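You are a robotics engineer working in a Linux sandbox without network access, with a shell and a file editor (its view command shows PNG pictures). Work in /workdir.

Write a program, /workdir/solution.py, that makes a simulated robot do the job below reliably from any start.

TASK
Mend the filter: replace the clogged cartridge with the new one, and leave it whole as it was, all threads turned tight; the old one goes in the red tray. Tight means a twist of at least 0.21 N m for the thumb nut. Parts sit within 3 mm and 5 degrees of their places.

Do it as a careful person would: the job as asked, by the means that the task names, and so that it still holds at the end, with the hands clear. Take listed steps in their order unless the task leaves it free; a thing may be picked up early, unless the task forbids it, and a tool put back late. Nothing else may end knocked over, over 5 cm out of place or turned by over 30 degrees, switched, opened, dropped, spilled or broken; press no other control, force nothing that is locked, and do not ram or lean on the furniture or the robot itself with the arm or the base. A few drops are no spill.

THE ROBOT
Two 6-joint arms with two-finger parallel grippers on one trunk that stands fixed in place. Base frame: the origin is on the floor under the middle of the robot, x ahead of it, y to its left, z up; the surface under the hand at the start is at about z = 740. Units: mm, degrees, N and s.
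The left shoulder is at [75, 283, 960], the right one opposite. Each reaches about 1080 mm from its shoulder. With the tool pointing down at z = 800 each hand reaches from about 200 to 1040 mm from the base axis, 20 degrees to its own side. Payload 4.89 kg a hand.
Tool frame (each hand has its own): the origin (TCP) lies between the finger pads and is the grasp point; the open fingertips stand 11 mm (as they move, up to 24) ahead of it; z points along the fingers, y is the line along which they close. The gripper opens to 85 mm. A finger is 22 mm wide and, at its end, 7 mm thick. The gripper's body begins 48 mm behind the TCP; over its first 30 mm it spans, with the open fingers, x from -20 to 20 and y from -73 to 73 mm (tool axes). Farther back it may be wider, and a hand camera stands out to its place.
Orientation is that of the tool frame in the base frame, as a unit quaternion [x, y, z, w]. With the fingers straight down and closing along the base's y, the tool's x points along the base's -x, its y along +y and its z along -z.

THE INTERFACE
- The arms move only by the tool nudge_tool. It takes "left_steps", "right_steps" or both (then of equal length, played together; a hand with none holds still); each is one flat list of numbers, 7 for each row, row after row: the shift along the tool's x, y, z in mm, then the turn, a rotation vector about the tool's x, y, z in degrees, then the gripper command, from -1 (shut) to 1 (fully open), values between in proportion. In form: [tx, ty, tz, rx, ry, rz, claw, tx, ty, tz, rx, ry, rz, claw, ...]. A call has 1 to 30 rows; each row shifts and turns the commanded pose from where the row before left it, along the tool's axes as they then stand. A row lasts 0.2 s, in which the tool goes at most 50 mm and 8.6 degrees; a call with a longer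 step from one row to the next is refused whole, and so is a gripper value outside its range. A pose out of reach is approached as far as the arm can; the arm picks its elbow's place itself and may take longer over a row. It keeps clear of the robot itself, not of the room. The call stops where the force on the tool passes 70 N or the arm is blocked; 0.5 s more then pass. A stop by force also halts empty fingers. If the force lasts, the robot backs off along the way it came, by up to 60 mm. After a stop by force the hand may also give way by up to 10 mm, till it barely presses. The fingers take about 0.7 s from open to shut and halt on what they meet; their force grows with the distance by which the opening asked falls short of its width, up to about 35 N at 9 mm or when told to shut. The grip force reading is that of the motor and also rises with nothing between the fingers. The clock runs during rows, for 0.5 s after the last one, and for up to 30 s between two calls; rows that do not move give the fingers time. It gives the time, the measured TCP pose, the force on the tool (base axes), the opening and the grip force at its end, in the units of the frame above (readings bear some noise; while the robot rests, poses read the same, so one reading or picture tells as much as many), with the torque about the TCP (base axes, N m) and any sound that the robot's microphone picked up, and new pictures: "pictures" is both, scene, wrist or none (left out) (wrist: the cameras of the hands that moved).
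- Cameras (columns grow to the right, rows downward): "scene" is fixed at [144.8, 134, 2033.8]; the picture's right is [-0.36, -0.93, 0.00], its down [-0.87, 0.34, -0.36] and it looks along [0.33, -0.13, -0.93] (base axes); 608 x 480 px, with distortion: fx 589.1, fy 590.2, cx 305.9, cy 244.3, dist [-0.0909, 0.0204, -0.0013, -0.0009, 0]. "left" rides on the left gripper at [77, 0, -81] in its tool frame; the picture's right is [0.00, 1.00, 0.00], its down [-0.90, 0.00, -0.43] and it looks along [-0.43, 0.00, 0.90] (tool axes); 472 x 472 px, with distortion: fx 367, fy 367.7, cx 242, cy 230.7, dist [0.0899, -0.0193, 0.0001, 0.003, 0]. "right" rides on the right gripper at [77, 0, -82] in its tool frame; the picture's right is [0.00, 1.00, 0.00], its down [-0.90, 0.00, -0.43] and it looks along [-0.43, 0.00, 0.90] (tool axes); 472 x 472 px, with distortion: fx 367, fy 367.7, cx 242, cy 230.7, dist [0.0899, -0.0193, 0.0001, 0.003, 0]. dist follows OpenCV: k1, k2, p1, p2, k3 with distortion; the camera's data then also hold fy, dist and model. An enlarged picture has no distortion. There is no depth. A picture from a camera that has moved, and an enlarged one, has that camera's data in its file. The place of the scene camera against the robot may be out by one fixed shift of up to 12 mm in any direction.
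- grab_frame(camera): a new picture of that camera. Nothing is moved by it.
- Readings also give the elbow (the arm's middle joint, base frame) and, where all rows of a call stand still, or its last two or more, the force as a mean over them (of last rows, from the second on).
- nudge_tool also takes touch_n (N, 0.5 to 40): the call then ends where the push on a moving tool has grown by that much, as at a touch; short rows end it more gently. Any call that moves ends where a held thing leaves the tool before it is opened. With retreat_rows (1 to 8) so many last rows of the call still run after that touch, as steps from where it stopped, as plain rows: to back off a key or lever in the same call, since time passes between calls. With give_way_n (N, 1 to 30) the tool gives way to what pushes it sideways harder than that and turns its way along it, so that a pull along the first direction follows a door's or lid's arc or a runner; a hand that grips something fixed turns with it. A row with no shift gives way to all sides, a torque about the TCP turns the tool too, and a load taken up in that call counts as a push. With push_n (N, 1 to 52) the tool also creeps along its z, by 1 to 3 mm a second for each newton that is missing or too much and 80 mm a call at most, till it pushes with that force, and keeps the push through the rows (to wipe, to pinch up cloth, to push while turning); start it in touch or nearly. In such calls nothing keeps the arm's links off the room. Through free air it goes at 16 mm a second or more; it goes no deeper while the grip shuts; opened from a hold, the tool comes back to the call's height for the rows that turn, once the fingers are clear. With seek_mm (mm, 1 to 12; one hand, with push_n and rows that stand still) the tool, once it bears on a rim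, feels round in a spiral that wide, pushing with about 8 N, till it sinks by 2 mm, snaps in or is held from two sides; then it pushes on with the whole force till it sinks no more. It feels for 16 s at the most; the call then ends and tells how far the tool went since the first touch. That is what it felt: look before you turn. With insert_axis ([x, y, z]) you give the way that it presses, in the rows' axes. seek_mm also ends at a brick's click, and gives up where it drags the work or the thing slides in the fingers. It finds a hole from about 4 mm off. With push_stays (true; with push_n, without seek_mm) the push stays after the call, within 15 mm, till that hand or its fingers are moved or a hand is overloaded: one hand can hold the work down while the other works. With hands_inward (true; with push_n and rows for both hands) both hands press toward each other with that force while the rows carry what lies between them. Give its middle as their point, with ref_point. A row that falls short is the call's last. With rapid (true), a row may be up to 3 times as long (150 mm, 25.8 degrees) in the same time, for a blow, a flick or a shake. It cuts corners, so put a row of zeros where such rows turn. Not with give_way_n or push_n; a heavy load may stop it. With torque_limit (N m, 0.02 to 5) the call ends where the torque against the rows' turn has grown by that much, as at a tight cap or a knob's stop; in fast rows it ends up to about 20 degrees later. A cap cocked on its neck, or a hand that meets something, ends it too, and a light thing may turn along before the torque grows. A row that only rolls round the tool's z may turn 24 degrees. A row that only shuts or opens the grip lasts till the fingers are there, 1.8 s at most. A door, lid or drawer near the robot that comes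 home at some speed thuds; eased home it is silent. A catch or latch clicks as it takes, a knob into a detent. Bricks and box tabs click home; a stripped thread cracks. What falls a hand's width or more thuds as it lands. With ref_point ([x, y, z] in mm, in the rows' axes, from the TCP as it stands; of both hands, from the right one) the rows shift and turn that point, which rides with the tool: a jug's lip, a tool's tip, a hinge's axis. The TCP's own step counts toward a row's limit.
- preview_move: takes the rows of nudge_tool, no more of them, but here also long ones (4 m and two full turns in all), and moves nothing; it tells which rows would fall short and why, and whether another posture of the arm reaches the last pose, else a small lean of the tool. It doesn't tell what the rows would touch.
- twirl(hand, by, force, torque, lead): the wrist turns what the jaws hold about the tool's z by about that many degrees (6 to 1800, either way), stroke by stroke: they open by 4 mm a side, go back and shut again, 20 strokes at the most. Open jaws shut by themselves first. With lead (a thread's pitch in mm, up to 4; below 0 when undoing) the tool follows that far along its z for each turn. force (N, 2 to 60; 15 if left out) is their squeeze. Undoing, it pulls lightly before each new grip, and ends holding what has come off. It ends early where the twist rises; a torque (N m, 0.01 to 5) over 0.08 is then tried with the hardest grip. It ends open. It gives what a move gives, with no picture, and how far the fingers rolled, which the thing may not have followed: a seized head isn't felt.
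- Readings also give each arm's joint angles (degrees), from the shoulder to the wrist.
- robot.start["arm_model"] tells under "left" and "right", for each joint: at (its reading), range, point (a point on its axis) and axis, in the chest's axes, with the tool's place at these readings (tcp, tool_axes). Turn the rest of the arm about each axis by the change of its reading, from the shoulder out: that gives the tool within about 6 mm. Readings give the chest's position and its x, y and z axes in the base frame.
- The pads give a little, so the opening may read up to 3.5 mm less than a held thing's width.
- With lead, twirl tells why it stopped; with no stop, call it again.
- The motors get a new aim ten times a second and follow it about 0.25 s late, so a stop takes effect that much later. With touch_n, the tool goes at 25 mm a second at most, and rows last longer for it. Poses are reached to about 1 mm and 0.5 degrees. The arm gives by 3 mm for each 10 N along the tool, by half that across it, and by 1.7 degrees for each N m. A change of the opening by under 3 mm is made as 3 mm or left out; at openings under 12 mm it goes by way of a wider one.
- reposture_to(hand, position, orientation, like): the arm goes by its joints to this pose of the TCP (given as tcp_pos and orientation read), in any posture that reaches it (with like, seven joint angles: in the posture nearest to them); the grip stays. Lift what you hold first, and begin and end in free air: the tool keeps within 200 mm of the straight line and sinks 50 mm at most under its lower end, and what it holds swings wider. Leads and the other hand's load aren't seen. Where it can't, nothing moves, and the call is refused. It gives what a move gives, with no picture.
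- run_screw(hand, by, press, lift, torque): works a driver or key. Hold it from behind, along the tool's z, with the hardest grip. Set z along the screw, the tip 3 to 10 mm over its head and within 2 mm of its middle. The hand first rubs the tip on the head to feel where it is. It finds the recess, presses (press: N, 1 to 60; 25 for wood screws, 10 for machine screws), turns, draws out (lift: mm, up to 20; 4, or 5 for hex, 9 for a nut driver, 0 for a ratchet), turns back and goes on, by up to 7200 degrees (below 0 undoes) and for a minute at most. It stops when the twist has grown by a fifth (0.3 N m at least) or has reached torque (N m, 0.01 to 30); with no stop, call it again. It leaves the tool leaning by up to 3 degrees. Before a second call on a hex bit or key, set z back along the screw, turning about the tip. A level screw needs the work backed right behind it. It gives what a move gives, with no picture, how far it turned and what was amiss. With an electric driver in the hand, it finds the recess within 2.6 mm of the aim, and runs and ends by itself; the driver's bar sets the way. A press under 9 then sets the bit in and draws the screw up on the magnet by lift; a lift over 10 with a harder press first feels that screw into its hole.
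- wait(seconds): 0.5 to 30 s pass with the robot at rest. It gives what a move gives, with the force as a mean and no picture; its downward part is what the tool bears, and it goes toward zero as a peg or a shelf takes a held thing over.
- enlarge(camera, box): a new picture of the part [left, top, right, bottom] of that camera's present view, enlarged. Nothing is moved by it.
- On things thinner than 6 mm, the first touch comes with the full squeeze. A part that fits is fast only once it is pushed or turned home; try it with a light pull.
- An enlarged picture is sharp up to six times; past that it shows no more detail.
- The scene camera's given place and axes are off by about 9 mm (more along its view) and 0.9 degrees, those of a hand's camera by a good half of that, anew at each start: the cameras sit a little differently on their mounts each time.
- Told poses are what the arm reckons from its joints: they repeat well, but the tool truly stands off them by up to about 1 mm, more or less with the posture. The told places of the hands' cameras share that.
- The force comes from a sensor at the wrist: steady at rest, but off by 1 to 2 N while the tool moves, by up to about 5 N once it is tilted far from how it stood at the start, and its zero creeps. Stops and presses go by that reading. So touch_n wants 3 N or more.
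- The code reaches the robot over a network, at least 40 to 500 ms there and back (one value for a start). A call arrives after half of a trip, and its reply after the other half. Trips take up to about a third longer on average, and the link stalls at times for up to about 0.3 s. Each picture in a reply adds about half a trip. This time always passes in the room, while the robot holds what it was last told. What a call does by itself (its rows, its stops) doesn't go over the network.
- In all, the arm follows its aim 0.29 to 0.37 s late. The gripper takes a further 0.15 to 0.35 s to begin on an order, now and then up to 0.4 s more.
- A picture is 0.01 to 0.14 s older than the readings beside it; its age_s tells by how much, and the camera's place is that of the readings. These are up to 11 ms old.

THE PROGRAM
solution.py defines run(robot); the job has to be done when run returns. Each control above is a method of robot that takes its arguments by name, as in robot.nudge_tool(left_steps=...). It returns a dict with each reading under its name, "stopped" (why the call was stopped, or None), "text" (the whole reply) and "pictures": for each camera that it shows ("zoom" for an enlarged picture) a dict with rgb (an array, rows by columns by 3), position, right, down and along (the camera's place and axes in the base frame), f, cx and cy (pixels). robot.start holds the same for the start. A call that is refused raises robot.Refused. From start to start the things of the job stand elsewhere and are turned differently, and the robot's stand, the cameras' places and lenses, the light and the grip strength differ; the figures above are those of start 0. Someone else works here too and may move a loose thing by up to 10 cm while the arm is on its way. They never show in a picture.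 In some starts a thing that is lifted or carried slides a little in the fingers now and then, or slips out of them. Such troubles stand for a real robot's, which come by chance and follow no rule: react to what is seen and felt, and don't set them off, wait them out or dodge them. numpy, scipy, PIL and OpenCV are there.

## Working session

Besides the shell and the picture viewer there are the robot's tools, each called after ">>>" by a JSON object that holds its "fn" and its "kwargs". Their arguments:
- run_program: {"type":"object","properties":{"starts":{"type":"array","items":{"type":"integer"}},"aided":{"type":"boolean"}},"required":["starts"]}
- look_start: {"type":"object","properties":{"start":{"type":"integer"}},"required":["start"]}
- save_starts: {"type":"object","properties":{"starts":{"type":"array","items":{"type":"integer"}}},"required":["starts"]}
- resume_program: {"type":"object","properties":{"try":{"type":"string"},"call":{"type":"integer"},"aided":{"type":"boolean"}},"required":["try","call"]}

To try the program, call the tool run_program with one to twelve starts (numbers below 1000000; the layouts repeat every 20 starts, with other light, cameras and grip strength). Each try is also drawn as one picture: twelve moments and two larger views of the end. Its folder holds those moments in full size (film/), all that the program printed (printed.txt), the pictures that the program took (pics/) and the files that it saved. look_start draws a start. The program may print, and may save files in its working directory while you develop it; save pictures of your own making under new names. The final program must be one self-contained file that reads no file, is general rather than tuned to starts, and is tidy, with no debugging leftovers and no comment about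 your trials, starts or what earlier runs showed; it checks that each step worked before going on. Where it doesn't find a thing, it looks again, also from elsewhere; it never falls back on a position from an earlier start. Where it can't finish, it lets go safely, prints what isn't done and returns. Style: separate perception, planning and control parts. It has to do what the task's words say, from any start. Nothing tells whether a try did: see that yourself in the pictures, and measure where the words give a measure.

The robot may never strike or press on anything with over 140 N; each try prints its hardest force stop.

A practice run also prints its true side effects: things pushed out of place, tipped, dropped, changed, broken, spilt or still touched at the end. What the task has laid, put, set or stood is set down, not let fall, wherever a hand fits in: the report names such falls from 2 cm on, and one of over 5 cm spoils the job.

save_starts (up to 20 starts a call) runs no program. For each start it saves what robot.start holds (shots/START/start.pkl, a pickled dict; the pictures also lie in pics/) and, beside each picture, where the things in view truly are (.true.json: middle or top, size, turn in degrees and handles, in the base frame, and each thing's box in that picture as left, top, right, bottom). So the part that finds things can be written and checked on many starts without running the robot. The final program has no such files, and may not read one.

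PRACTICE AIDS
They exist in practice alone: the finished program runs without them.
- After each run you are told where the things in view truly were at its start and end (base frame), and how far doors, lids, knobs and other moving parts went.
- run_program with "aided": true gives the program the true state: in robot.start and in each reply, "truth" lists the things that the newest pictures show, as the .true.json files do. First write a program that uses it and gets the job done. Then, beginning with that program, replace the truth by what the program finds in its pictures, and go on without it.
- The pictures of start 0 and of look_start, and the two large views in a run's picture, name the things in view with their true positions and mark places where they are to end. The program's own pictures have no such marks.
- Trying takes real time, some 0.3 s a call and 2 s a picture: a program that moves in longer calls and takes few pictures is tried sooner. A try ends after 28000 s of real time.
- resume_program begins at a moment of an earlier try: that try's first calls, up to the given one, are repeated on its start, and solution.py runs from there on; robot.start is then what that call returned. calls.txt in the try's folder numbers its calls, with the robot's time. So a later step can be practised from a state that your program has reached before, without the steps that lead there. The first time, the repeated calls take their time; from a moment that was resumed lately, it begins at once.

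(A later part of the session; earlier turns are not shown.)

View /workdir/m0.png

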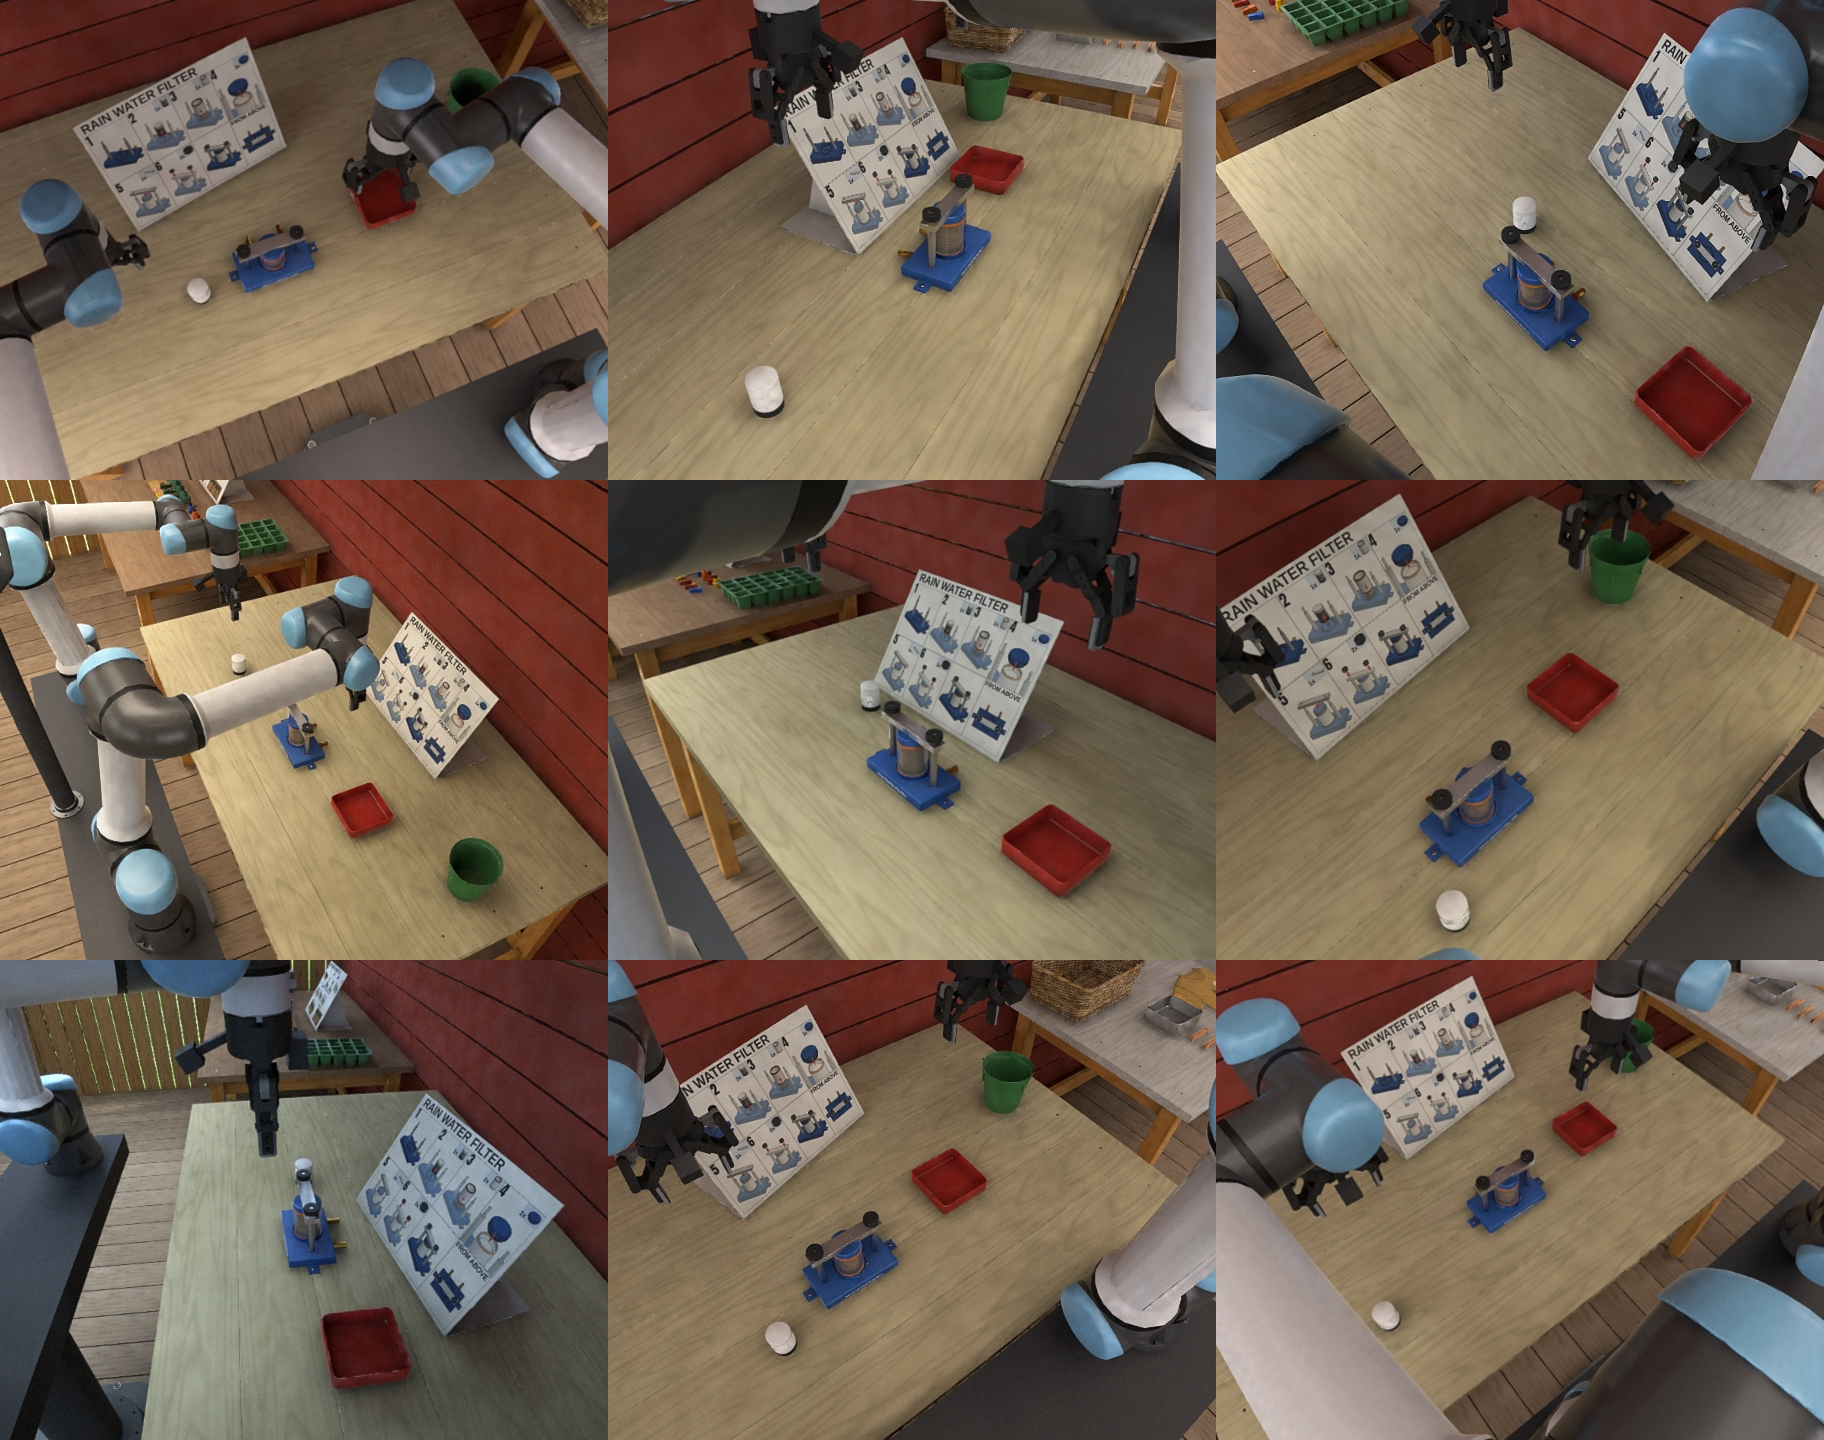

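View /workdir/m1.png

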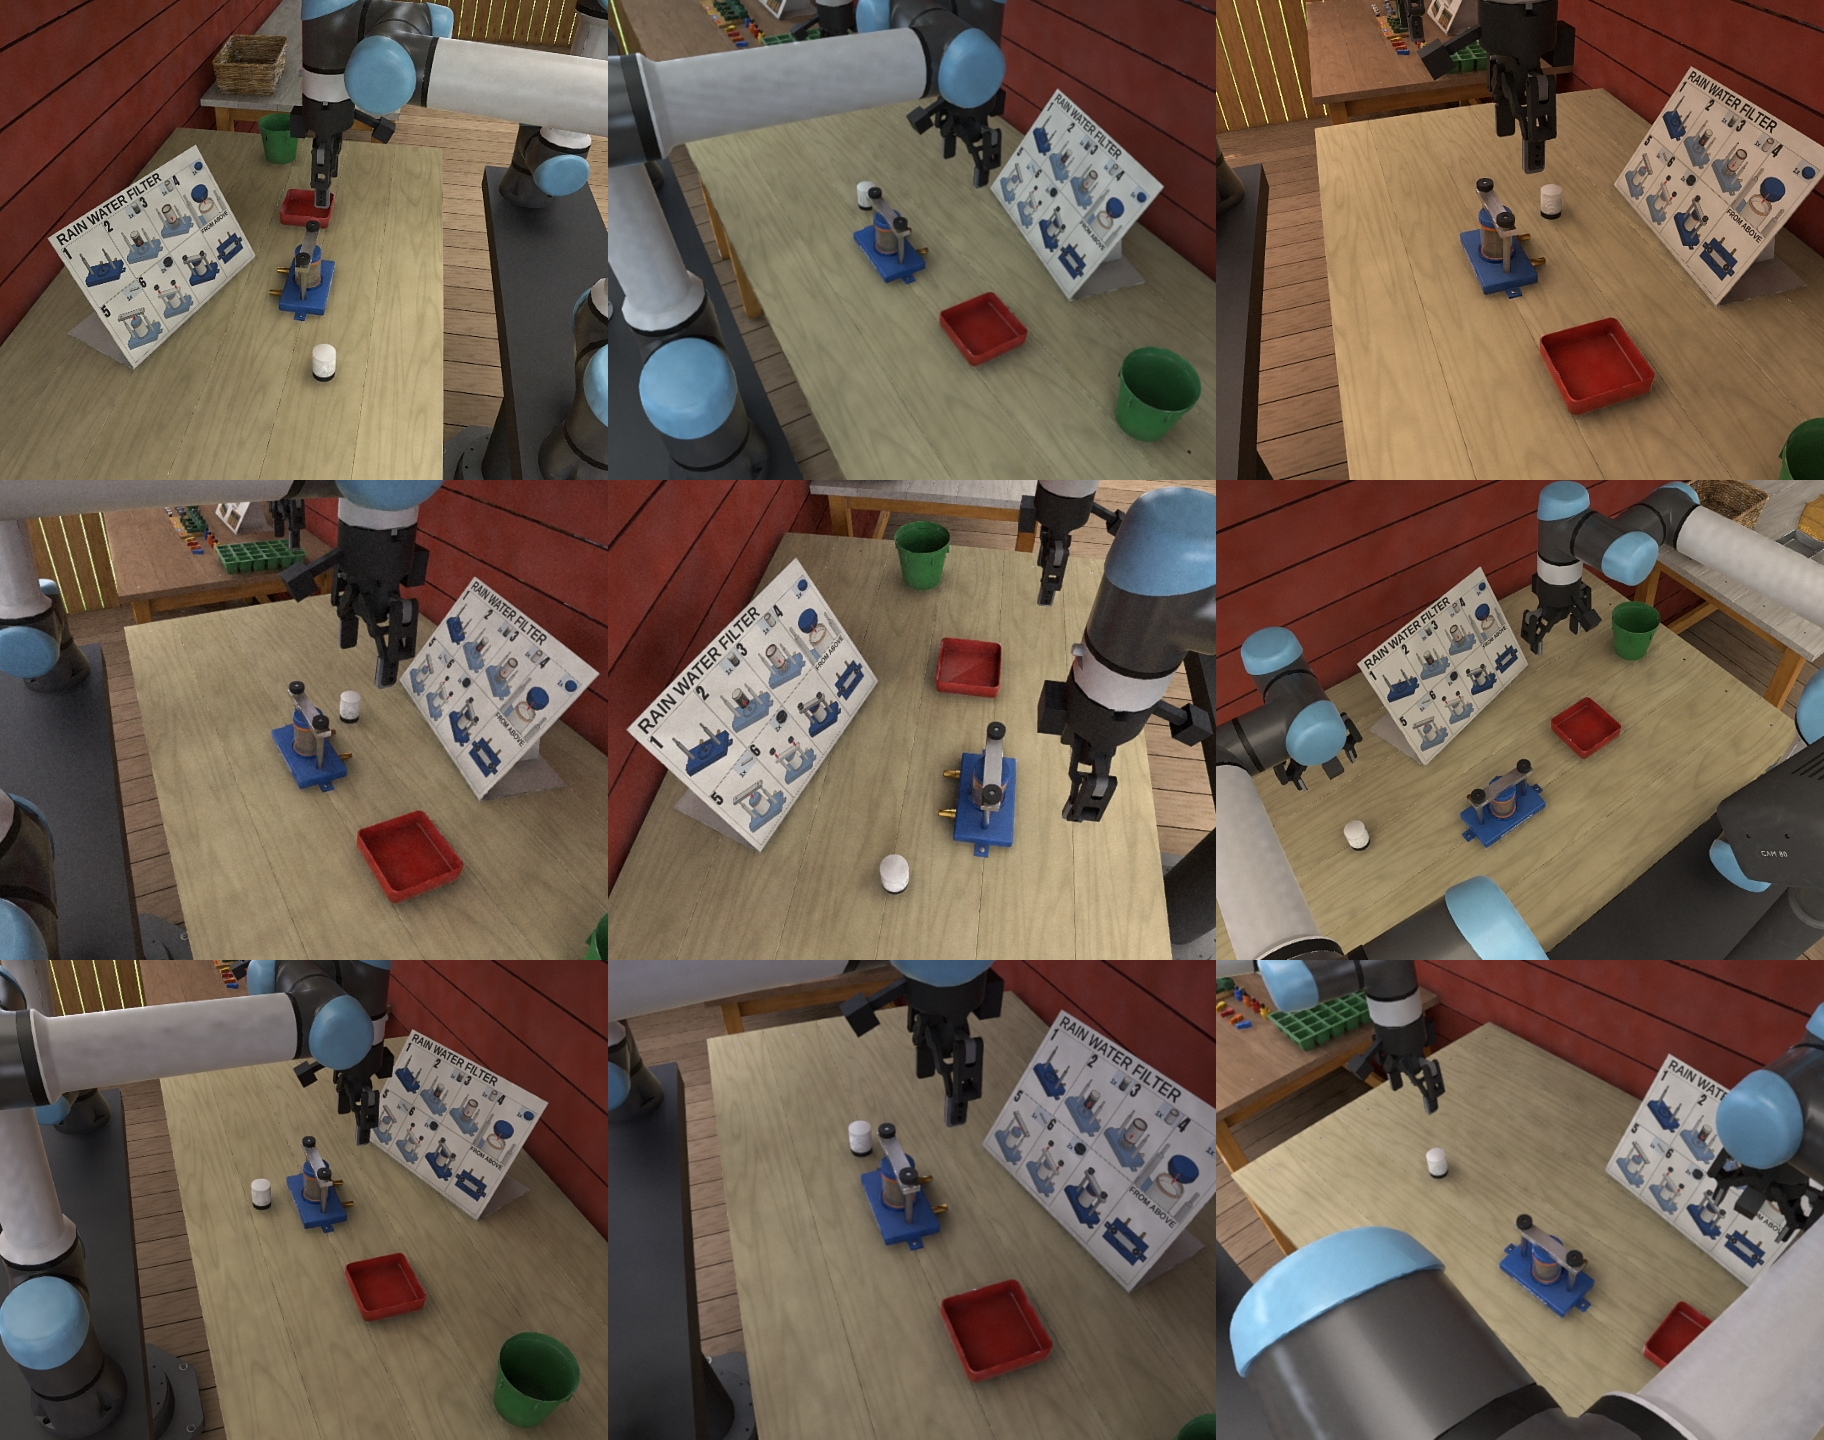

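```bash
cd /workdir; python3 - <<'E'
import json,pickle
for i in range(20):
    T={}
    for c in ['scene','left','right']:
        for t in json.load(open(f'/workdir/shots/{i}/pics/000_{c}.true.json'))['things']:
            if 'centre' in t:
                T.setdefault(t['name'],{})[tuple(t['centre'])]=(t['yaw'],t['size'],c)
    d=pickle.load(open(f'shots/{i}/start.pkl','rb'))
    print(i,d['left_tcp_pos'],d['right_tcp_pos'],d['chest position'],d['pictures']['scene']['position'])
    for k,v in T.items(): print('    ',k,v)
E
```

```text
0 [554.7, 340.5, 1065.3] [537.4, -159.9, 1101.3] [-0.2, 0.1, 959.9] [ 144.8  134.  2033.8]
     new cartridge {(568.0, 231.0, 770.0): (109.0, [44.0, 44.0, 60.0], 'right')}
     clear sleeve {(583.0, 50.0, 798.0): (-90.0, [58.0, 58.0, 72.0], 'right')}
     filter lid {(583.0, 50.0, 837.0): (-90.0, [58.0, 58.0, 22.0], 'right')}
     clamp bar {(583.0, 50.0, 854.0): (-90.0, [152.0, 28.0, 12.0], 'right')}
     thumb nut {(583.0, 110.0, 869.0): (-90.0, [30.0, 30.0, 17.0], 'right'), (583.0, -10.0, 869.0): (-90.0, [30.0, 30.0, 17.0], 'right')}
     clogged cartridge {(583.0, 50.0, 792.0): (-90.0, [44.0, 44.0, 60.0], 'right')}
     red tray {(638.0, -250.0, 757.0): (-90.0, [130.0, 130.0, 35.0], 'right')}
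1 [583.3, 121.0, 1080.1] [565.5, -357.4, 1096.3] [-0.1, -0.1, 959.9] [ 113.9  642.2 1401.7]
     new cartridge {(551.0, 317.0, 770.0): (114.0, [44.0, 44.0, 60.0], 'right')}
     clear sleeve {(483.0, -100.0, 798.0): (-90.0, [58.0, 58.0, 72.0], 'right')}
     filter lid {(483.0, -100.0, 837.0): (-90.0, [58.0, 58.0, 22.0], 'right')}
     clamp bar {(483.0, -100.0, 854.0): (-90.0, [152.0, 28.0, 12.0], 'right')}
     thumb nut {(483.0, -40.0, 869.0): (-90.0, [30.0, 30.0, 17.0], 'right'), (483.0, -160.0, 869.0): (-90.0, [30.0, 30.0, 17.0], 'right')}
     clogged cartridge {(483.0, -100.0, 792.0): (-90.0, [44.0, 44.0, 60.0], 'right')}
     leaflet {(723.0, -236.0, 873.0): (-91.0, [420.0, 193.0, 265.0], 'right')}
     red tray {(538.0, -400.0, 757.0): (-90.0, [130.0, 130.0, 35.0], 'right')}
2 [606.0, 321.8, 1067.2] [593.2, -142.4, 1118.0] [0.1, 0.0, 960.0] [ 152.7 -326.1 1572.2]
     new cartridge {(639.0, 251.0, 770.0): (65.0, [44.0, 44.0, 60.0], 'right')}
     clear sleeve {(533.0, 100.0, 798.0): (-90.0, [58.0, 58.0, 72.0], 'right')}
     filter lid {(533.0, 100.0, 837.0): (-90.0, [58.0, 58.0, 22.0], 'right')}
     clamp bar {(533.0, 100.0, 854.0): (-90.0, [152.0, 28.0, 12.0], 'right')}
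     thumb nut {(533.0, 160.0, 869.0): (-90.0, [30.0, 30.0, 17.0], 'right'), (533.0, 40.0, 869.0): (-90.0, [30.0, 30.0, 17.0], 'right')}
     clogged cartridge {(533.0, 100.0, 792.0): (-90.0, [44.0, 44.0, 60.0], 'right')}
     red tray {(588.0, -200.0, 757.0): (-90.0, [130.0, 130.0, 35.0], 'right')}
3 [489.0, 274.6, 1080.6] [607.1, -206.1, 1124.2] [-0.2, -0.2, 960.0] [   86.3 -1061.1  2084.4]
     new cartridge {(533.0, 378.0, 770.0): (86.0, [44.0, 44.0, 60.0], 'right')}
     clear sleeve {(583.0, 0.0, 798.0): (-90.0, [58.0, 58.0, 72.0], 'right')}
     filter lid {(583.0, 0.0, 837.0): (-90.0, [58.0, 58.0, 22.0], 'right')}
     clamp bar {(583.0, 0.0, 854.0): (-90.0, [152.0, 28.0, 12.0], 'right')}
     thumb nut {(583.0, 60.0, 869.0): (-90.0, [30.0, 30.0, 17.0], 'right'), (583.0, -60.0, 869.0): (-90.0, [30.0, 30.0, 17.0], 'right')}
     clogged cartridge {(583.0, 0.0, 792.0): (-90.0, [44.0, 44.0, 60.0], 'right')}
     red tray {(638.0, -300.0, 757.0): (-90.0, [130.0, 130.0, 35.0], 'right')}
4 [500.7, 252.8, 1126.9] [563.7, -240.5, 1155.4] [-0.1, 0.1, 959.9] [ 103.7 -563.6 1383.5]
     new cartridge {(670.0, 314.0, 770.0): (57.0, [44.0, 44.0, 60.0], 'right')}
     clear sleeve {(583.0, 50.0, 798.0): (-90.0, [58.0, 58.0, 72.0], 'right')}
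     filter lid {(583.0, 50.0, 837.0): (-90.0, [58.0, 58.0, 22.0], 'right')}
     clamp bar {(583.0, 50.0, 854.0): (-90.0, [152.0, 28.0, 12.0], 'right')}
     thumb nut {(583.0, 110.0, 869.0): (-90.0, [30.0, 30.0, 17.0], 'right'), (583.0, -10.0, 869.0): (-90.0, [30.0, 30.0, 17.0], 'right')}
     clogged cartridge {(583.0, 50.0, 792.0): (-90.0, [44.0, 44.0, 60.0], 'right')}
     red tray {(638.0, -250.0, 757.0): (-90.0, [130.0, 130.0, 35.0], 'right')}
5 [613.3, 168.7, 1109.6] [508.9, -336.4, 1110.0] [-0.1, 0.1, 959.8] [ 105.9  230.5 1628.3]
     new cartridge {(380.0, 93.0, 770.0): (57.0, [44.0, 44.0, 60.0], 'right')}
     clear sleeve {(483.0, -50.0, 798.0): (-90.0, [58.0, 58.0, 72.0], 'right')}
     filter lid {(483.0, -50.0, 837.0): (-90.0, [58.0, 58.0, 22.0], 'right')}
     clamp bar {(483.0, -50.0, 854.0): (-90.0, [152.0, 28.0, 12.0], 'right')}
     thumb nut {(483.0, 10.0, 869.0): (-90.0, [30.0, 30.0, 17.0], 'right'), (483.0, -110.0, 869.0): (-90.0, [30.0, 30.0, 17.0], 'right')}
     clogged cartridge {(483.0, -50.0, 792.0): (-90.0, [44.0, 44.0, 60.0], 'right')}
     red tray {(538.0, -350.0, 757.0): (-90.0, [130.0, 130.0, 35.0], 'right')}
6 [579.0, 278.9, 1134.7] [550.1, -108.3, 1129.1] [0.0, 0.1, 960.0] [ 527.9 -615.3 1404.1]
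     new cartridge {(655.0, 319.0, 770.0): (29.0, [44.0, 44.0, 60.0], 'right')}
     clear sleeve {(633.0, 100.0, 798.0): (-90.0, [58.0, 58.0, 72.0], 'right')}
     filter lid {(633.0, 100.0, 837.0): (-90.0, [58.0, 58.0, 22.0], 'right')}
     clamp bar {(633.0, 100.0, 854.0): (-90.0, [152.0, 28.0, 12.0], 'right')}
     thumb nut {(633.0, 160.0, 869.0): (-90.0, [30.0, 30.0, 17.0], 'right'), (633.0, 40.0, 869.0): (-90.0, [30.0, 30.0, 17.0], 'right')}
     clogged cartridge {(633.0, 100.0, 792.0): (-90.0, [44.0, 44.0, 60.0], 'right')}
     red tray {(688.0, -200.0, 757.0): (-90.0, [130.0, 130.0, 35.0], 'right')}
7 [546.7, 121.4, 1093.0] [547.9, -377.7, 1139.3] [0.1, -0.0, 960.0] [  41.7  123.2 1585.5]
     new cartridge {(421.0, 134.0, 770.0): (43.0, [44.0, 44.0, 60.0], 'right')}
     clear sleeve {(483.0, -50.0, 798.0): (-90.0, [58.0, 58.0, 72.0], 'right')}
     filter lid {(483.0, -50.0, 837.0): (-90.0, [58.0, 58.0, 22.0], 'right')}
     clamp bar {(483.0, -50.0, 854.0): (-90.0, [152.0, 28.0, 12.0], 'right')}
     thumb nut {(483.0, 10.0, 869.0): (-90.0, [30.0, 30.0, 17.0], 'right'), (483.0, -110.0, 869.0): (-90.0, [30.0, 30.0, 17.0], 'right')}
     clogged cartridge {(483.0, -50.0, 792.0): (-90.0, [44.0, 44.0, 60.0], 'right')}
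     red tray {(538.0, -350.0, 757.0): (-90.0, [130.0, 130.0, 35.0], 'right')}
8 [548.5, 360.6, 1095.3] [539.7, -150.9, 1056.8] [-0.2, 0.2, 960.0] [ 105.5  372.2 1632.6]
     new cartridge {(491.0, 420.0, 770.0): (82.0, [44.0, 44.0, 60.0], 'right')}
     clear sleeve {(583.0, 50.0, 798.0): (-90.0, [58.0, 58.0, 72.0], 'right')}
     filter lid {(583.0, 50.0, 837.0): (-90.0, [58.0, 58.0, 22.0], 'right')}
     clamp bar {(583.0, 50.0, 854.0): (-90.0, [152.0, 28.0, 12.0], 'right')}
     thumb nut {(583.0, 110.0, 869.0): (-90.0, [30.0, 30.0, 17.0], 'right'), (583.0, -10.0, 869.0): (-90.0, [30.0, 30.0, 17.0], 'right')}
     clogged cartridge {(583.0, 50.0, 792.0): (-90.0, [44.0, 44.0, 60.0], 'right')}
     red tray {(638.0, -250.0, 757.0): (-90.0, [130.0, 130.0, 35.0], 'right')}
9 [512.9, 224.5, 1152.7] [512.2, -227.1, 1131.8] [0.0, 0.1, 959.9] [ 407.1 1001.9 1625.5]
     new cartridge {(509.0, 242.0, 770.0): (56.0, [44.0, 44.0, 60.0], 'right')}
     clear sleeve {(583.0, 0.0, 798.0): (-90.0, [58.0, 58.0, 72.0], 'right')}
     filter lid {(583.0, 0.0, 837.0): (-90.0, [58.0, 58.0, 22.0], 'right')}
     clamp bar {(583.0, 0.0, 854.0): (-90.0, [152.0, 28.0, 12.0], 'right')}
     thumb nut {(583.0, 60.0, 869.0): (-90.0, [30.0, 30.0, 17.0], 'right'), (583.0, -60.0, 869.0): (-90.0, [30.0, 30.0, 17.0], 'right')}
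     clogged cartridge {(583.0, 0.0, 792.0): (-90.0, [44.0, 44.0, 60.0], 'right')}
     red tray {(638.0, -300.0, 757.0): (-90.0, [130.0, 130.0, 35.0], 'right')}
10 [533.9, 169.3, 1093.3] [539.1, -315.4, 1129.3] [0.1, 0.0, 960.2] [ 101.5 -942.5 1631.8]
     new cartridge {(568.0, 136.0, 770.0): (79.0, [44.0, 44.0, 60.0], 'right')}
     clear sleeve {(533.0, -50.0, 798.0): (-90.0, [58.0, 58.0, 72.0], 'right')}
     filter lid {(533.0, -50.0, 837.0): (-90.0, [58.0, 58.0, 22.0], 'right')}
     clamp bar {(533.0, -50.0, 854.0): (-90.0, [152.0, 28.0, 12.0], 'right')}
     thumb nut {(533.0, 10.0, 869.0): (-90.0, [30.0, 30.0, 17.0], 'right'), (533.0, -110.0, 869.0): (-90.0, [30.0, 30.0, 17.0], 'right')}
     clogged cartridge {(533.0, -50.0, 792.0): (-90.0, [44.0, 44.0, 60.0], 'right')}
     red tray {(588.0, -350.0, 757.0): (-90.0, [130.0, 130.0, 35.0], 'right')}
11 [498.2, 257.5, 1133.1] [537.8, -157.7, 1106.2] [-0.2, 0.1, 960.0] [ 360.2 -661.4 1379.7]
     new cartridge {(738.0, 215.0, 770.0): (38.0, [44.0, 44.0, 60.0], 'right')}
     clear sleeve {(583.0, 100.0, 798.0): (-90.0, [58.0, 58.0, 72.0], 'right')}
     filter lid {(583.0, 100.0, 837.0): (-90.0, [58.0, 58.0, 22.0], 'right')}
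     clamp bar {(583.0, 100.0, 854.0): (-90.0, [152.0, 28.0, 12.0], 'right')}
     thumb nut {(583.0, 160.0, 869.0): (-90.0, [30.0, 30.0, 17.0], 'right'), (583.0, 40.0, 869.0): (-90.0, [30.0, 30.0, 17.0], 'right')}
     clogged cartridge {(583.0, 100.0, 792.0): (-90.0, [44.0, 44.0, 60.0], 'right')}
     red tray {(638.0, -200.0, 757.0): (-90.0, [130.0, 130.0, 35.0], 'right')}
12 [587.1, 256.9, 1103.5] [493.7, -264.4, 1124.1] [0.0, -0.2, 960.2] [ 267.6 -664.3 1387.5]
     new cartridge {(669.0, 85.0, 770.0): (134.0, [44.0, 44.0, 60.0], 'right')}
     clear sleeve {(533.0, 0.0, 798.0): (-90.0, [58.0, 58.0, 72.0], 'right')}
     filter lid {(533.0, 0.0, 837.0): (-90.0, [58.0, 58.0, 22.0], 'right')}
     clamp bar {(533.0, 0.0, 854.0): (-90.0, [152.0, 28.0, 12.0], 'right')}
     thumb nut {(533.0, 60.0, 869.0): (-90.0, [30.0, 30.0, 17.0], 'right'), (533.0, -60.0, 869.0): (-90.0, [30.0, 30.0, 17.0], 'right')}
     clogged cartridge {(533.0, 0.0, 792.0): (-90.0, [44.0, 44.0, 60.0], 'right')}
     red tray {(588.0, -300.0, 757.0): (-90.0, [130.0, 130.0, 35.0], 'right')}
13 [520.5, 207.6, 1108.0] [542.3, -143.2, 1082.3] [0.1, -0.1, 959.9] [ 637.2  505.7 1588.8]
     new cartridge {(718.0, 218.0, 770.0): (57.0, [44.0, 44.0, 60.0], 'right')}
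     clear sleeve {(583.0, 50.0, 798.0): (-90.0, [58.0, 58.0, 72.0], 'right')}
     filter lid {(583.0, 50.0, 837.0): (-90.0, [58.0, 58.0, 22.0], 'right')}
     clamp bar {(583.0, 50.0, 854.0): (-90.0, [152.0, 28.0, 12.0], 'right')}
     thumb nut {(583.0, 110.0, 869.0): (-90.0, [30.0, 30.0, 17.0], 'right'), (583.0, -10.0, 869.0): (-90.0, [30.0, 30.0, 17.0], 'right')}
     clogged cartridge {(583.0, 50.0, 792.0): (-90.0, [44.0, 44.0, 60.0], 'right')}
     red tray {(638.0, -250.0, 757.0): (-90.0, [130.0, 130.0, 35.0], 'right')}
14 [568.8, 248.9, 1090.8] [517.4, -215.3, 1155.3] [0.0, -0.1, 960.2] [ -79.4  331.7 1906. ]
     new cartridge {(620.0, 244.0, 770.0): (-16.0, [44.0, 44.0, 60.0], 'right')}
     clear sleeve {(483.0, -50.0, 798.0): (-90.0, [58.0, 58.0, 72.0], 'right')}
     filter lid {(483.0, -50.0, 837.0): (-90.0, [58.0, 58.0, 22.0], 'right')}
     clamp bar {(483.0, -50.0, 854.0): (-90.0, [152.0, 28.0, 12.0], 'right')}
     thumb nut {(483.0, 10.0, 869.0): (-90.0, [30.0, 30.0, 17.0], 'right'), (483.0, -110.0, 869.0): (-90.0, [30.0, 30.0, 17.0], 'right')}
     clogged cartridge {(483.0, -50.0, 792.0): (-90.0, [44.0, 44.0, 60.0], 'right')}
     red tray {(538.0, -350.0, 757.0): (-90.0, [130.0, 130.0, 35.0], 'right')}
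15 [542.4, 141.7, 1147.8] [568.4, -246.3, 1126.2] [-0.2, -0.0, 960.2] [  279.7 -1002.9  1677.4]
     new cartridge {(460.0, 26.0, 770.0): (2.0, [44.0, 44.0, 60.0], 'right')}
     clear sleeve {(583.0, 0.0, 798.0): (-90.0, [58.0, 58.0, 72.0], 'right')}
     filter lid {(583.0, 0.0, 837.0): (-90.0, [58.0, 58.0, 22.0], 'right')}
     clamp bar {(583.0, 0.0, 854.0): (-90.0, [152.0, 28.0, 12.0], 'right')}
     thumb nut {(583.0, 60.0, 869.0): (-90.0, [30.0, 30.0, 17.0], 'right'), (583.0, -60.0, 869.0): (-90.0, [30.0, 30.0, 17.0], 'right')}
     clogged cartridge {(583.0, 0.0, 792.0): (-90.0, [44.0, 44.0, 60.0], 'right')}
     red tray {(638.0, -300.0, 757.0): (-90.0, [130.0, 130.0, 35.0], 'right')}
16 [664.2, 301.4, 1065.4] [521.3, -205.6, 1131.6] [0.1, -0.0, 960.0] [ 343.5 -650.2 1460.2]
     new cartridge {(508.0, 173.0, 770.0): (100.0, [44.0, 44.0, 60.0], 'right')}
     clear sleeve {(533.0, 0.0, 798.0): (-90.0, [58.0, 58.0, 72.0], 'right')}
     filter lid {(533.0, 0.0, 837.0): (-90.0, [58.0, 58.0, 22.0], 'right')}
     clamp bar {(533.0, 0.0, 854.0): (-90.0, [152.0, 28.0, 12.0], 'right')}
     thumb nut {(533.0, 60.0, 869.0): (-90.0, [30.0, 30.0, 17.0], 'right'), (533.0, -60.0, 869.0): (-90.0, [30.0, 30.0, 17.0], 'right')}
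     clogged cartridge {(533.0, 0.0, 792.0): (-90.0, [44.0, 44.0, 60.0], 'right')}
     red tray {(588.0, -300.0, 757.0): (-90.0, [130.0, 130.0, 35.0], 'right')}
17 [534.8, 169.1, 1087.7] [667.9, -372.6, 1100.9] [-0.1, -0.0, 960.0] [ 170.5 -418.1 1634.3]
     new cartridge {(629.0, 275.0, 770.0): (-87.0, [44.0, 44.0, 60.0], 'right')}
     clear sleeve {(583.0, -100.0, 798.0): (-90.0, [58.0, 58.0, 72.0], 'right')}
     filter lid {(583.0, -100.0, 837.0): (-90.0, [58.0, 58.0, 22.0], 'right')}
     clamp bar {(583.0, -100.0, 854.0): (-90.0, [152.0, 28.0, 12.0], 'right')}
     thumb nut {(583.0, -40.0, 869.0): (-90.0, [30.0, 30.0, 17.0], 'right'), (583.0, -160.0, 869.0): (-90.0, [30.0, 30.0, 17.0], 'right')}
     clogged cartridge {(583.0, -100.0, 792.0): (-90.0, [44.0, 44.0, 60.0], 'right')}
     red tray {(638.0, -400.0, 757.0): (-90.0, [130.0, 130.0, 35.0], 'right')}
     leaflet {(962.0, -236.0, 873.0): (-98.0, [420.0, 193.0, 265.0], 'right')}
18 [569.2, 193.0, 1100.2] [494.9, -263.3, 1125.0] [0.0, -0.1, 960.0] [ 182.5  260.5 1625.3]
     new cartridge {(449.0, 157.0, 770.0): (124.0, [44.0, 44.0, 60.0], 'right')}
     clear sleeve {(633.0, -100.0, 798.0): (-90.0, [58.0, 58.0, 72.0], 'right')}
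     filter lid {(633.0, -100.0, 837.0): (-90.0, [58.0, 58.0, 22.0], 'right')}
     clamp bar {(633.0, -100.0, 854.0): (-90.0, [152.0, 28.0, 12.0], 'right')}
     thumb nut {(633.0, -40.0, 869.0): (-90.0, [30.0, 30.0, 17.0], 'right'), (633.0, -160.0, 869.0): (-90.0, [30.0, 30.0, 17.0], 'right')}
     clogged cartridge {(633.0, -100.0, 792.0): (-90.0, [44.0, 44.0, 60.0], 'right')}
     red tray {(688.0, -400.0, 757.0): (-90.0, [130.0, 130.0, 35.0], 'right')}
19 [573.9, 245.9, 1157.3] [622.1, -225.1, 1087.0] [0.1, -0.0, 959.9] [ 233.8 -629.  1478.1]
     new cartridge {(598.0, 215.0, 770.0): (-7.0, [44.0, 44.0, 60.0], 'right')}
     clear sleeve {(483.0, 0.0, 798.0): (-90.0, [58.0, 58.0, 72.0], 'right')}
     filter lid {(483.0, 0.0, 837.0): (-90.0, [58.0, 58.0, 22.0], 'right')}
     clamp bar {(483.0, 0.0, 854.0): (-90.0, [152.0, 28.0, 12.0], 'right')}
     thumb nut {(483.0, 60.0, 869.0): (-90.0, [30.0, 30.0, 17.0], 'right'), (483.0, -60.0, 869.0): (-90.0, [30.0, 30.0, 17.0], 'right')}
     clogged cartridge {(483.0, 0.0, 792.0): (-90.0, [44.0, 44.0, 60.0], 'right')}
     red tray {(538.0, -300.0, 757.0): (-90.0, [130.0, 130.0, 35.0], 'right')}
     leaflet {(777.0, -24.0, 873.0): (-94.0, [420.0, 193.0, 265.0], 'right')}
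```

```bash
mkdir -p /workdir/dev; cd /workdir; cat > dev/lib0.py <<'E'
import math, pickle, json
import numpy as np
import cv2
from PIL import Image
from scipy.spatial.transform import Rotation as Rot

DOWN = np.array([[-1.,0,0],[0,1,0],[0,0,-1]])
def Rz(d): return Rot.from_euler('z',d,degrees=True).as_matrix()
def Ry(d): return Rot.from_euler('y',d,degrees=True).as_matrix()
def Rx(d): return Rot.from_euler('x',d,degrees=True).as_matrix()
def down(yaw=0.): return Rz(yaw)@DOWN

class Arm:
    def __init__(s, robot, side):
        s.robot=robot; s.side=side; s.claw=1.0
        s.read(robot.start)
        s.claw=min(1.0,s.opening/42.5-1)
    def read(s,r):
        s.last=r
        s.pos=np.array(r[s.side+'_tcp_pos'],float)
        s.R=Rot.from_quat(r[s.side+'_orientation']).as_matrix()
        s.opening=r[s.side+'_opening']
        s.force=np.array(r[s.side+'_contact_force']); s.moment=np.array(r[s.side+'_moment'])
        return r
    def rows(s,p0,R0,p1,R1,step=45.,turn=8.,claw=None):
        claw=s.claw if claw is None else claw
        rv=Rot.from_matrix(R0.T@R1).as_rotvec()
        n=max(1,math.ceil(np.linalg.norm(p1-p0)/step),math.ceil(np.degrees(np.linalg.norm(rv))/turn))
        out=[];R=R0
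        d=Rot.from_rotvec(rv/n).as_matrix()
        for i in range(n):
            out.append(list(R.T@((p1-p0)/n))+list(np.degrees(rv/n))+[claw]); R=R@d
        return out
    def send(s,rows,**kw):
        r=s.robot.nudge_tool(**{s.side+'_steps':[float(v) for row in rows for v in row]},**kw)
        s.read(r); return r
    def move(s,p,R=None,step=45.,turn=8.,still=0,**kw):
        R=s.R if R is None else R
        rows=s.rows(s.pos,s.R,np.array(p,float),R,step,turn)+[[0]*6+[s.claw]]*still
        while len(rows)>30:
            s.send(rows[:30]); rows=rows[30:]
        return s.send(rows,**kw)
    def grip(s,w,**kw):
        s.claw=float(np.clip(w/42.5-1,-1,1))
        return s.send([[0]*6+[s.claw]],**kw)
    def show(s,tag=''):
        e=Rot.from_matrix(s.R@DOWN.T).as_euler('xyz',degrees=True)
        print(tag,s.side,'t',s.last['clock'],'pos',s.pos,'e',e.round(2),'F',s.force,'M',s.moment,'op',s.opening,'gf',s.last[s.side+'_finger_force'],'stop',s.last['stopped'])
def save(p,name):
    Image.fromarray(p['rgb']).save(name+'.png')
    pickle.dump(p,open(name+'.pkl','wb'))
def truth(r,name):
    return [t for t in r['truth'] if t['name']==name and 'centre' in t]
def lookpose(target,dist,yaw,pitch):
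    """TCP pose such that camera looks at target; pitch = tilt of tool about its y"""
    R=Rz(yaw)@Ry(-pitch)@DOWN
    along=R@np.array([-0.43,0,0.903])
    cam=np.array(target,float)-along*dist
    return cam-R@np.array([77,0,-81.]),R
E
cat > dev/e1.py <<'E'
def run(robot):
    print(robot.start['truth'])
    L=Arm(robot,'left'); Rr=Arm(robot,'right')
    c=np.array([583,50,800.])
    r=robot.enlarge(camera='scene',box=[70,30,290,230]); save(r['pictures']['zoom'],'leaf')
    r=Rr.move([500,-350,1100],down(0))
    p,R=lookpose([900,100,873],400,0,25)
    r=L.move(p,R,pictures='wrist'); L.show(); save(r['pictures']['left'],'a0')
    print(r['text'])
    for i,b in enumerate([[20,60,250,290],[230,60,460,290],[20,200,250,430],[230,200,460,430]]):
        r=robot.enlarge(camera='left',box=b); save(r['pictures']['zoom'],f'a0z{i}')
    p,R=lookpose(c+[0,0,10],260,0,35)
    r=L.move(p,R,pictures='wrist'); L.show(); save(r['pictures']['left'],'a1')
    r=robot.enlarge(camera='left',box=[100,90,380,370]); save(r['pictures']['zoom'],'a1z')
    print(r['text']); print({k:v for k,v in r['pictures']['zoom'].items() if k!='rgb'})
    r=L.move([500,50,1000],down(0))
    r=L.move([570,50,930],down(0),pictures='wrist'); L.show(); save(r['pictures']['left'],'a2')
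    r=robot.enlarge(camera='left',box=[82,70,402,390]); save(r['pictures']['zoom'],'a2z')
E
cat dev/lib0.py dev/e1.py > solution.py
```

```text
(no output)
```

>>> {"fn": "run_program", "kwargs": {"starts": [0], "aided": true}}

```text
start 0: the program ran to its end; ended at 17 s after 12 calls; force stops 0; side effects: none; picture: runs/002_start0/film.png
truly, at the start (base frame, mm): new cartridge middle [568.0, 231.0, 770.0], turned 109.0 degrees; clear sleeve middle [583.0, 50.0, 798.0], turned -90.0 degrees; filter lid middle [583.0, 50.0, 837.0], turned -90.0 degrees; clamp bar middle [583.0, 50.0, 854.0], turned -90.0 degrees; thumb nut middle [583.0, 110.0, 869.0], turned -90.0 degrees; thumb nut middle [583.0, -10.0, 869.0], turned -90.0 degrees; clogged cartridge middle [583.0, 50.0, 792.0], turned -90.0 degrees; red tray top [638.0, -250.0, 744.0], turned 180.0 degrees; red tray middle [638.0, -250.0, 757.0], turned -90.0 degrees
truly, at the end (base frame, mm): new cartridge middle [568.0, 231.0, 770.0], turned 109.0 degrees; clear sleeve middle [583.0, 50.0, 798.0], turned -90.0 degrees; filter lid middle [583.0, 50.0, 837.0], turned -90.0 degrees; clamp bar middle [583.0, 50.0, 854.0], turned -90.0 degrees; thumb nut middle [583.0, 110.0, 869.0], turned -90.0 degrees; thumb nut middle [583.0, -10.0, 869.0], turned -90.0 degrees; clogged cartridge middle [583.0, 50.0, 792.0], turned -90.0 degrees; red tray top [638.0, -250.0, 744.0], turned 180.0 degrees; red tray middle [638.0, -250.0, 757.0], turned -90.0 degrees; leaflet middle [909.0, 140.0, 873.0], turned -78.0 degrees
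ear sleeve', 'centre': [583.0, 50.0, 798.0], 'size': [58.0, 58.0, 72.0], 'yaw': -90.0, 'tilt': 0, 'foot_top_z': [762.0, 834.0]}, {'name': 'filter lid', 'centre': [583.0, 50.0, 837.0], 'size': [58.0, 58.0, 22.0], 'yaw': -90.0, 'tilt': 0, 'foot_top_z': [826.0, 848.0]}, {'name': 'clamp bar', 'centre': [583.0, 50.0, 854.0], 'size': [152.0, 28.0, 12.0], 'yaw': -90.0, 'tilt': 0, 'foot_top_z': [848.0, 860.0]}, {'name': 'thumb nut', 'centre': [583.0, 110.0, 869.0], 'size': [30.0, 30.0, 17.0], 'yaw': -90.0, 'tilt': 0, 'foot_top_z': [860.0, 877.0]}, {'name': 'thumb nut', 'centre': [583.0, -10.0, 869.0], 'size': [30.0, 30.0, 17.0], 'yaw': -90.0, 'tilt': 0, 'foot_top_z': [860.0, 877.0]}, {'name': 'clogged cartridge', 'centre': [583.0, 50.0, 792.0], 'size': [44.0, 44.0, 60.0], 'yaw': -90.0, 'tilt': 0, 'foot_top_z': [762.0, 822.0]}, {'name': 'red tray', 'top': [638.0, -250.0, 744.0], 'size': [120.0, 120.0], 'yaw': 180.0}, {'name': 'red tray', 'centre': [638.0, -250.0, 757.0], 'size': [130.0, 130.0, 35.0], 'yaw': -90.0, 'tilt': 0, 'foot_top_z': [740.0, 775.0]}]
 left t 5.4 pos [ 695.3  100.  1087.4] e [ -0.05 -24.96   0.25] F [ 0.7 -0.1  1.1] M [ 0.05  0.12 -0.03] op 85.2 gf 0.0 stop None
clock: 5.4
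left_tcp_pos: [695.3, 100.0, 1087.4]
left_orientation: [-0.002, 0.976, 0.0, 0.216]
left_contact_force: [0.7, -0.1, 1.1]
left_moment: [0.05, 0.12, -0.03]
left_opening: 85.2
left_finger_force: 0.0
left_joint angles: [18.5, 18.6, 0.0, 85.6, 128.0, 97.8, 17.2]
left_elbow: [186.0, 370.1, 1363.1]
right_tcp_pos: [500.1, -350.0, 1100.1]
right_orientation: [0.001, 1.0, 0.001, 0.001]
right_contact_force: [0.1, 0.4, 0.2]
right_moment: [-0.06, 0.03, 0.01]
right_opening: 85.2
right_finger_force: 0.0
right_joint angles: [-8.5, -8.9, 0.0, 104.4, 95.7, 89.9, -8.4]
right_elbow: [-3.9, -403.0, 1379.9]
left joints allow a turn about the tool's z of: [190.0, -150.0]
chest position: [-0.2, -0.0, 959.9]
chest axes: [[1.0, -0.0001, 0.0], [0.0001, 1.0, 0.0001], [0.0, -0.0001, 1.0]]
 left t 11.3 pos [466.4  51.4 915.2] e [  0.   -35.06   0.  ] F [0.5 0.2 1.1] M [ 0.02  0.14 -0.06] op 85.2 gf 0.0 stop None
1.71 times; it has an f, cx and cy of its own
{'position': array([357. ,  50.6, 937.5]), 'right': array([-8.0e-04,  1.0e+00, -1.1e-03]), 'down': array([0.4931, 0.0013, 0.87  ]), 'along': array([ 8.700e-01,  1.000e-04, -4.931e-01]), 'f': 626.3, 'cx': 240.0, 'cy': 237.1, 'age_s': 0.037}
 left t 16.2 pos [569.4  50.3 929.5] e [0.   0.23 0.  ] F [0.4 0.  0.8] M [0.01 0.05 0.  ] op 85.2 gf 0.0 stop None
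```

```bash
cd /workdir/runs/002_start0; ls . pics; cat calls.txt; python3 -c "
from PIL import Image
W=Image.new('RGB',(480*4,480*2))
for i,n in enumerate(['a0z0','a0z1','a0z2','a0z3','leaf','a0','a1z','a2z']):
    W.paste(Image.open(n+'.png'),((i%4)*480,(i//4)*480))
W.save('/workdir/v.png')"
```

```text
.:
a0.pkl
a0.png
a0z0.pkl
a0z0.png
a0z1.pkl
a0z1.png
a0z2.pkl
a0z2.png
a0z3.pkl
a0z3.png
a1.pkl
a1.png
a1z.pkl
a1z.png
a2.pkl
a2.png
a2z.pkl
a2z.png
calls.txt
film
film.png
leaf.pkl
leaf.png
pics
printed.txt
solution.py

pics:
000_left.json
000_left.png
000_right.json
000_right.png
000_scene.json
000_scene.png
001_zoom.json
001_zoom.png
003_left.json
003_left.png
005_zoom.json
005_zoom.png
006_zoom.json
006_zoom.png
007_zoom.json
007_zoom.png
008_zoom.json
008_zoom.png
009_left.json
009_left.png
011_zoom.json
011_zoom.png
013_left.json
013_left.png
014_zoom.json
014_zoom.png
1 0.2 s enlarge
2 2.9 s nudge_tool
3 5.4 s nudge_tool
4 6.2 s enlarge
5 7.0 s enlarge
6 7.7 s enlarge
7 8.4 s enlarge
8 11.3 s nudge_tool
9 12.0 s enlarge
10 14.4 s nudge_tool
11 16.2 s nudge_tool
12 17.0 s enlarge
```

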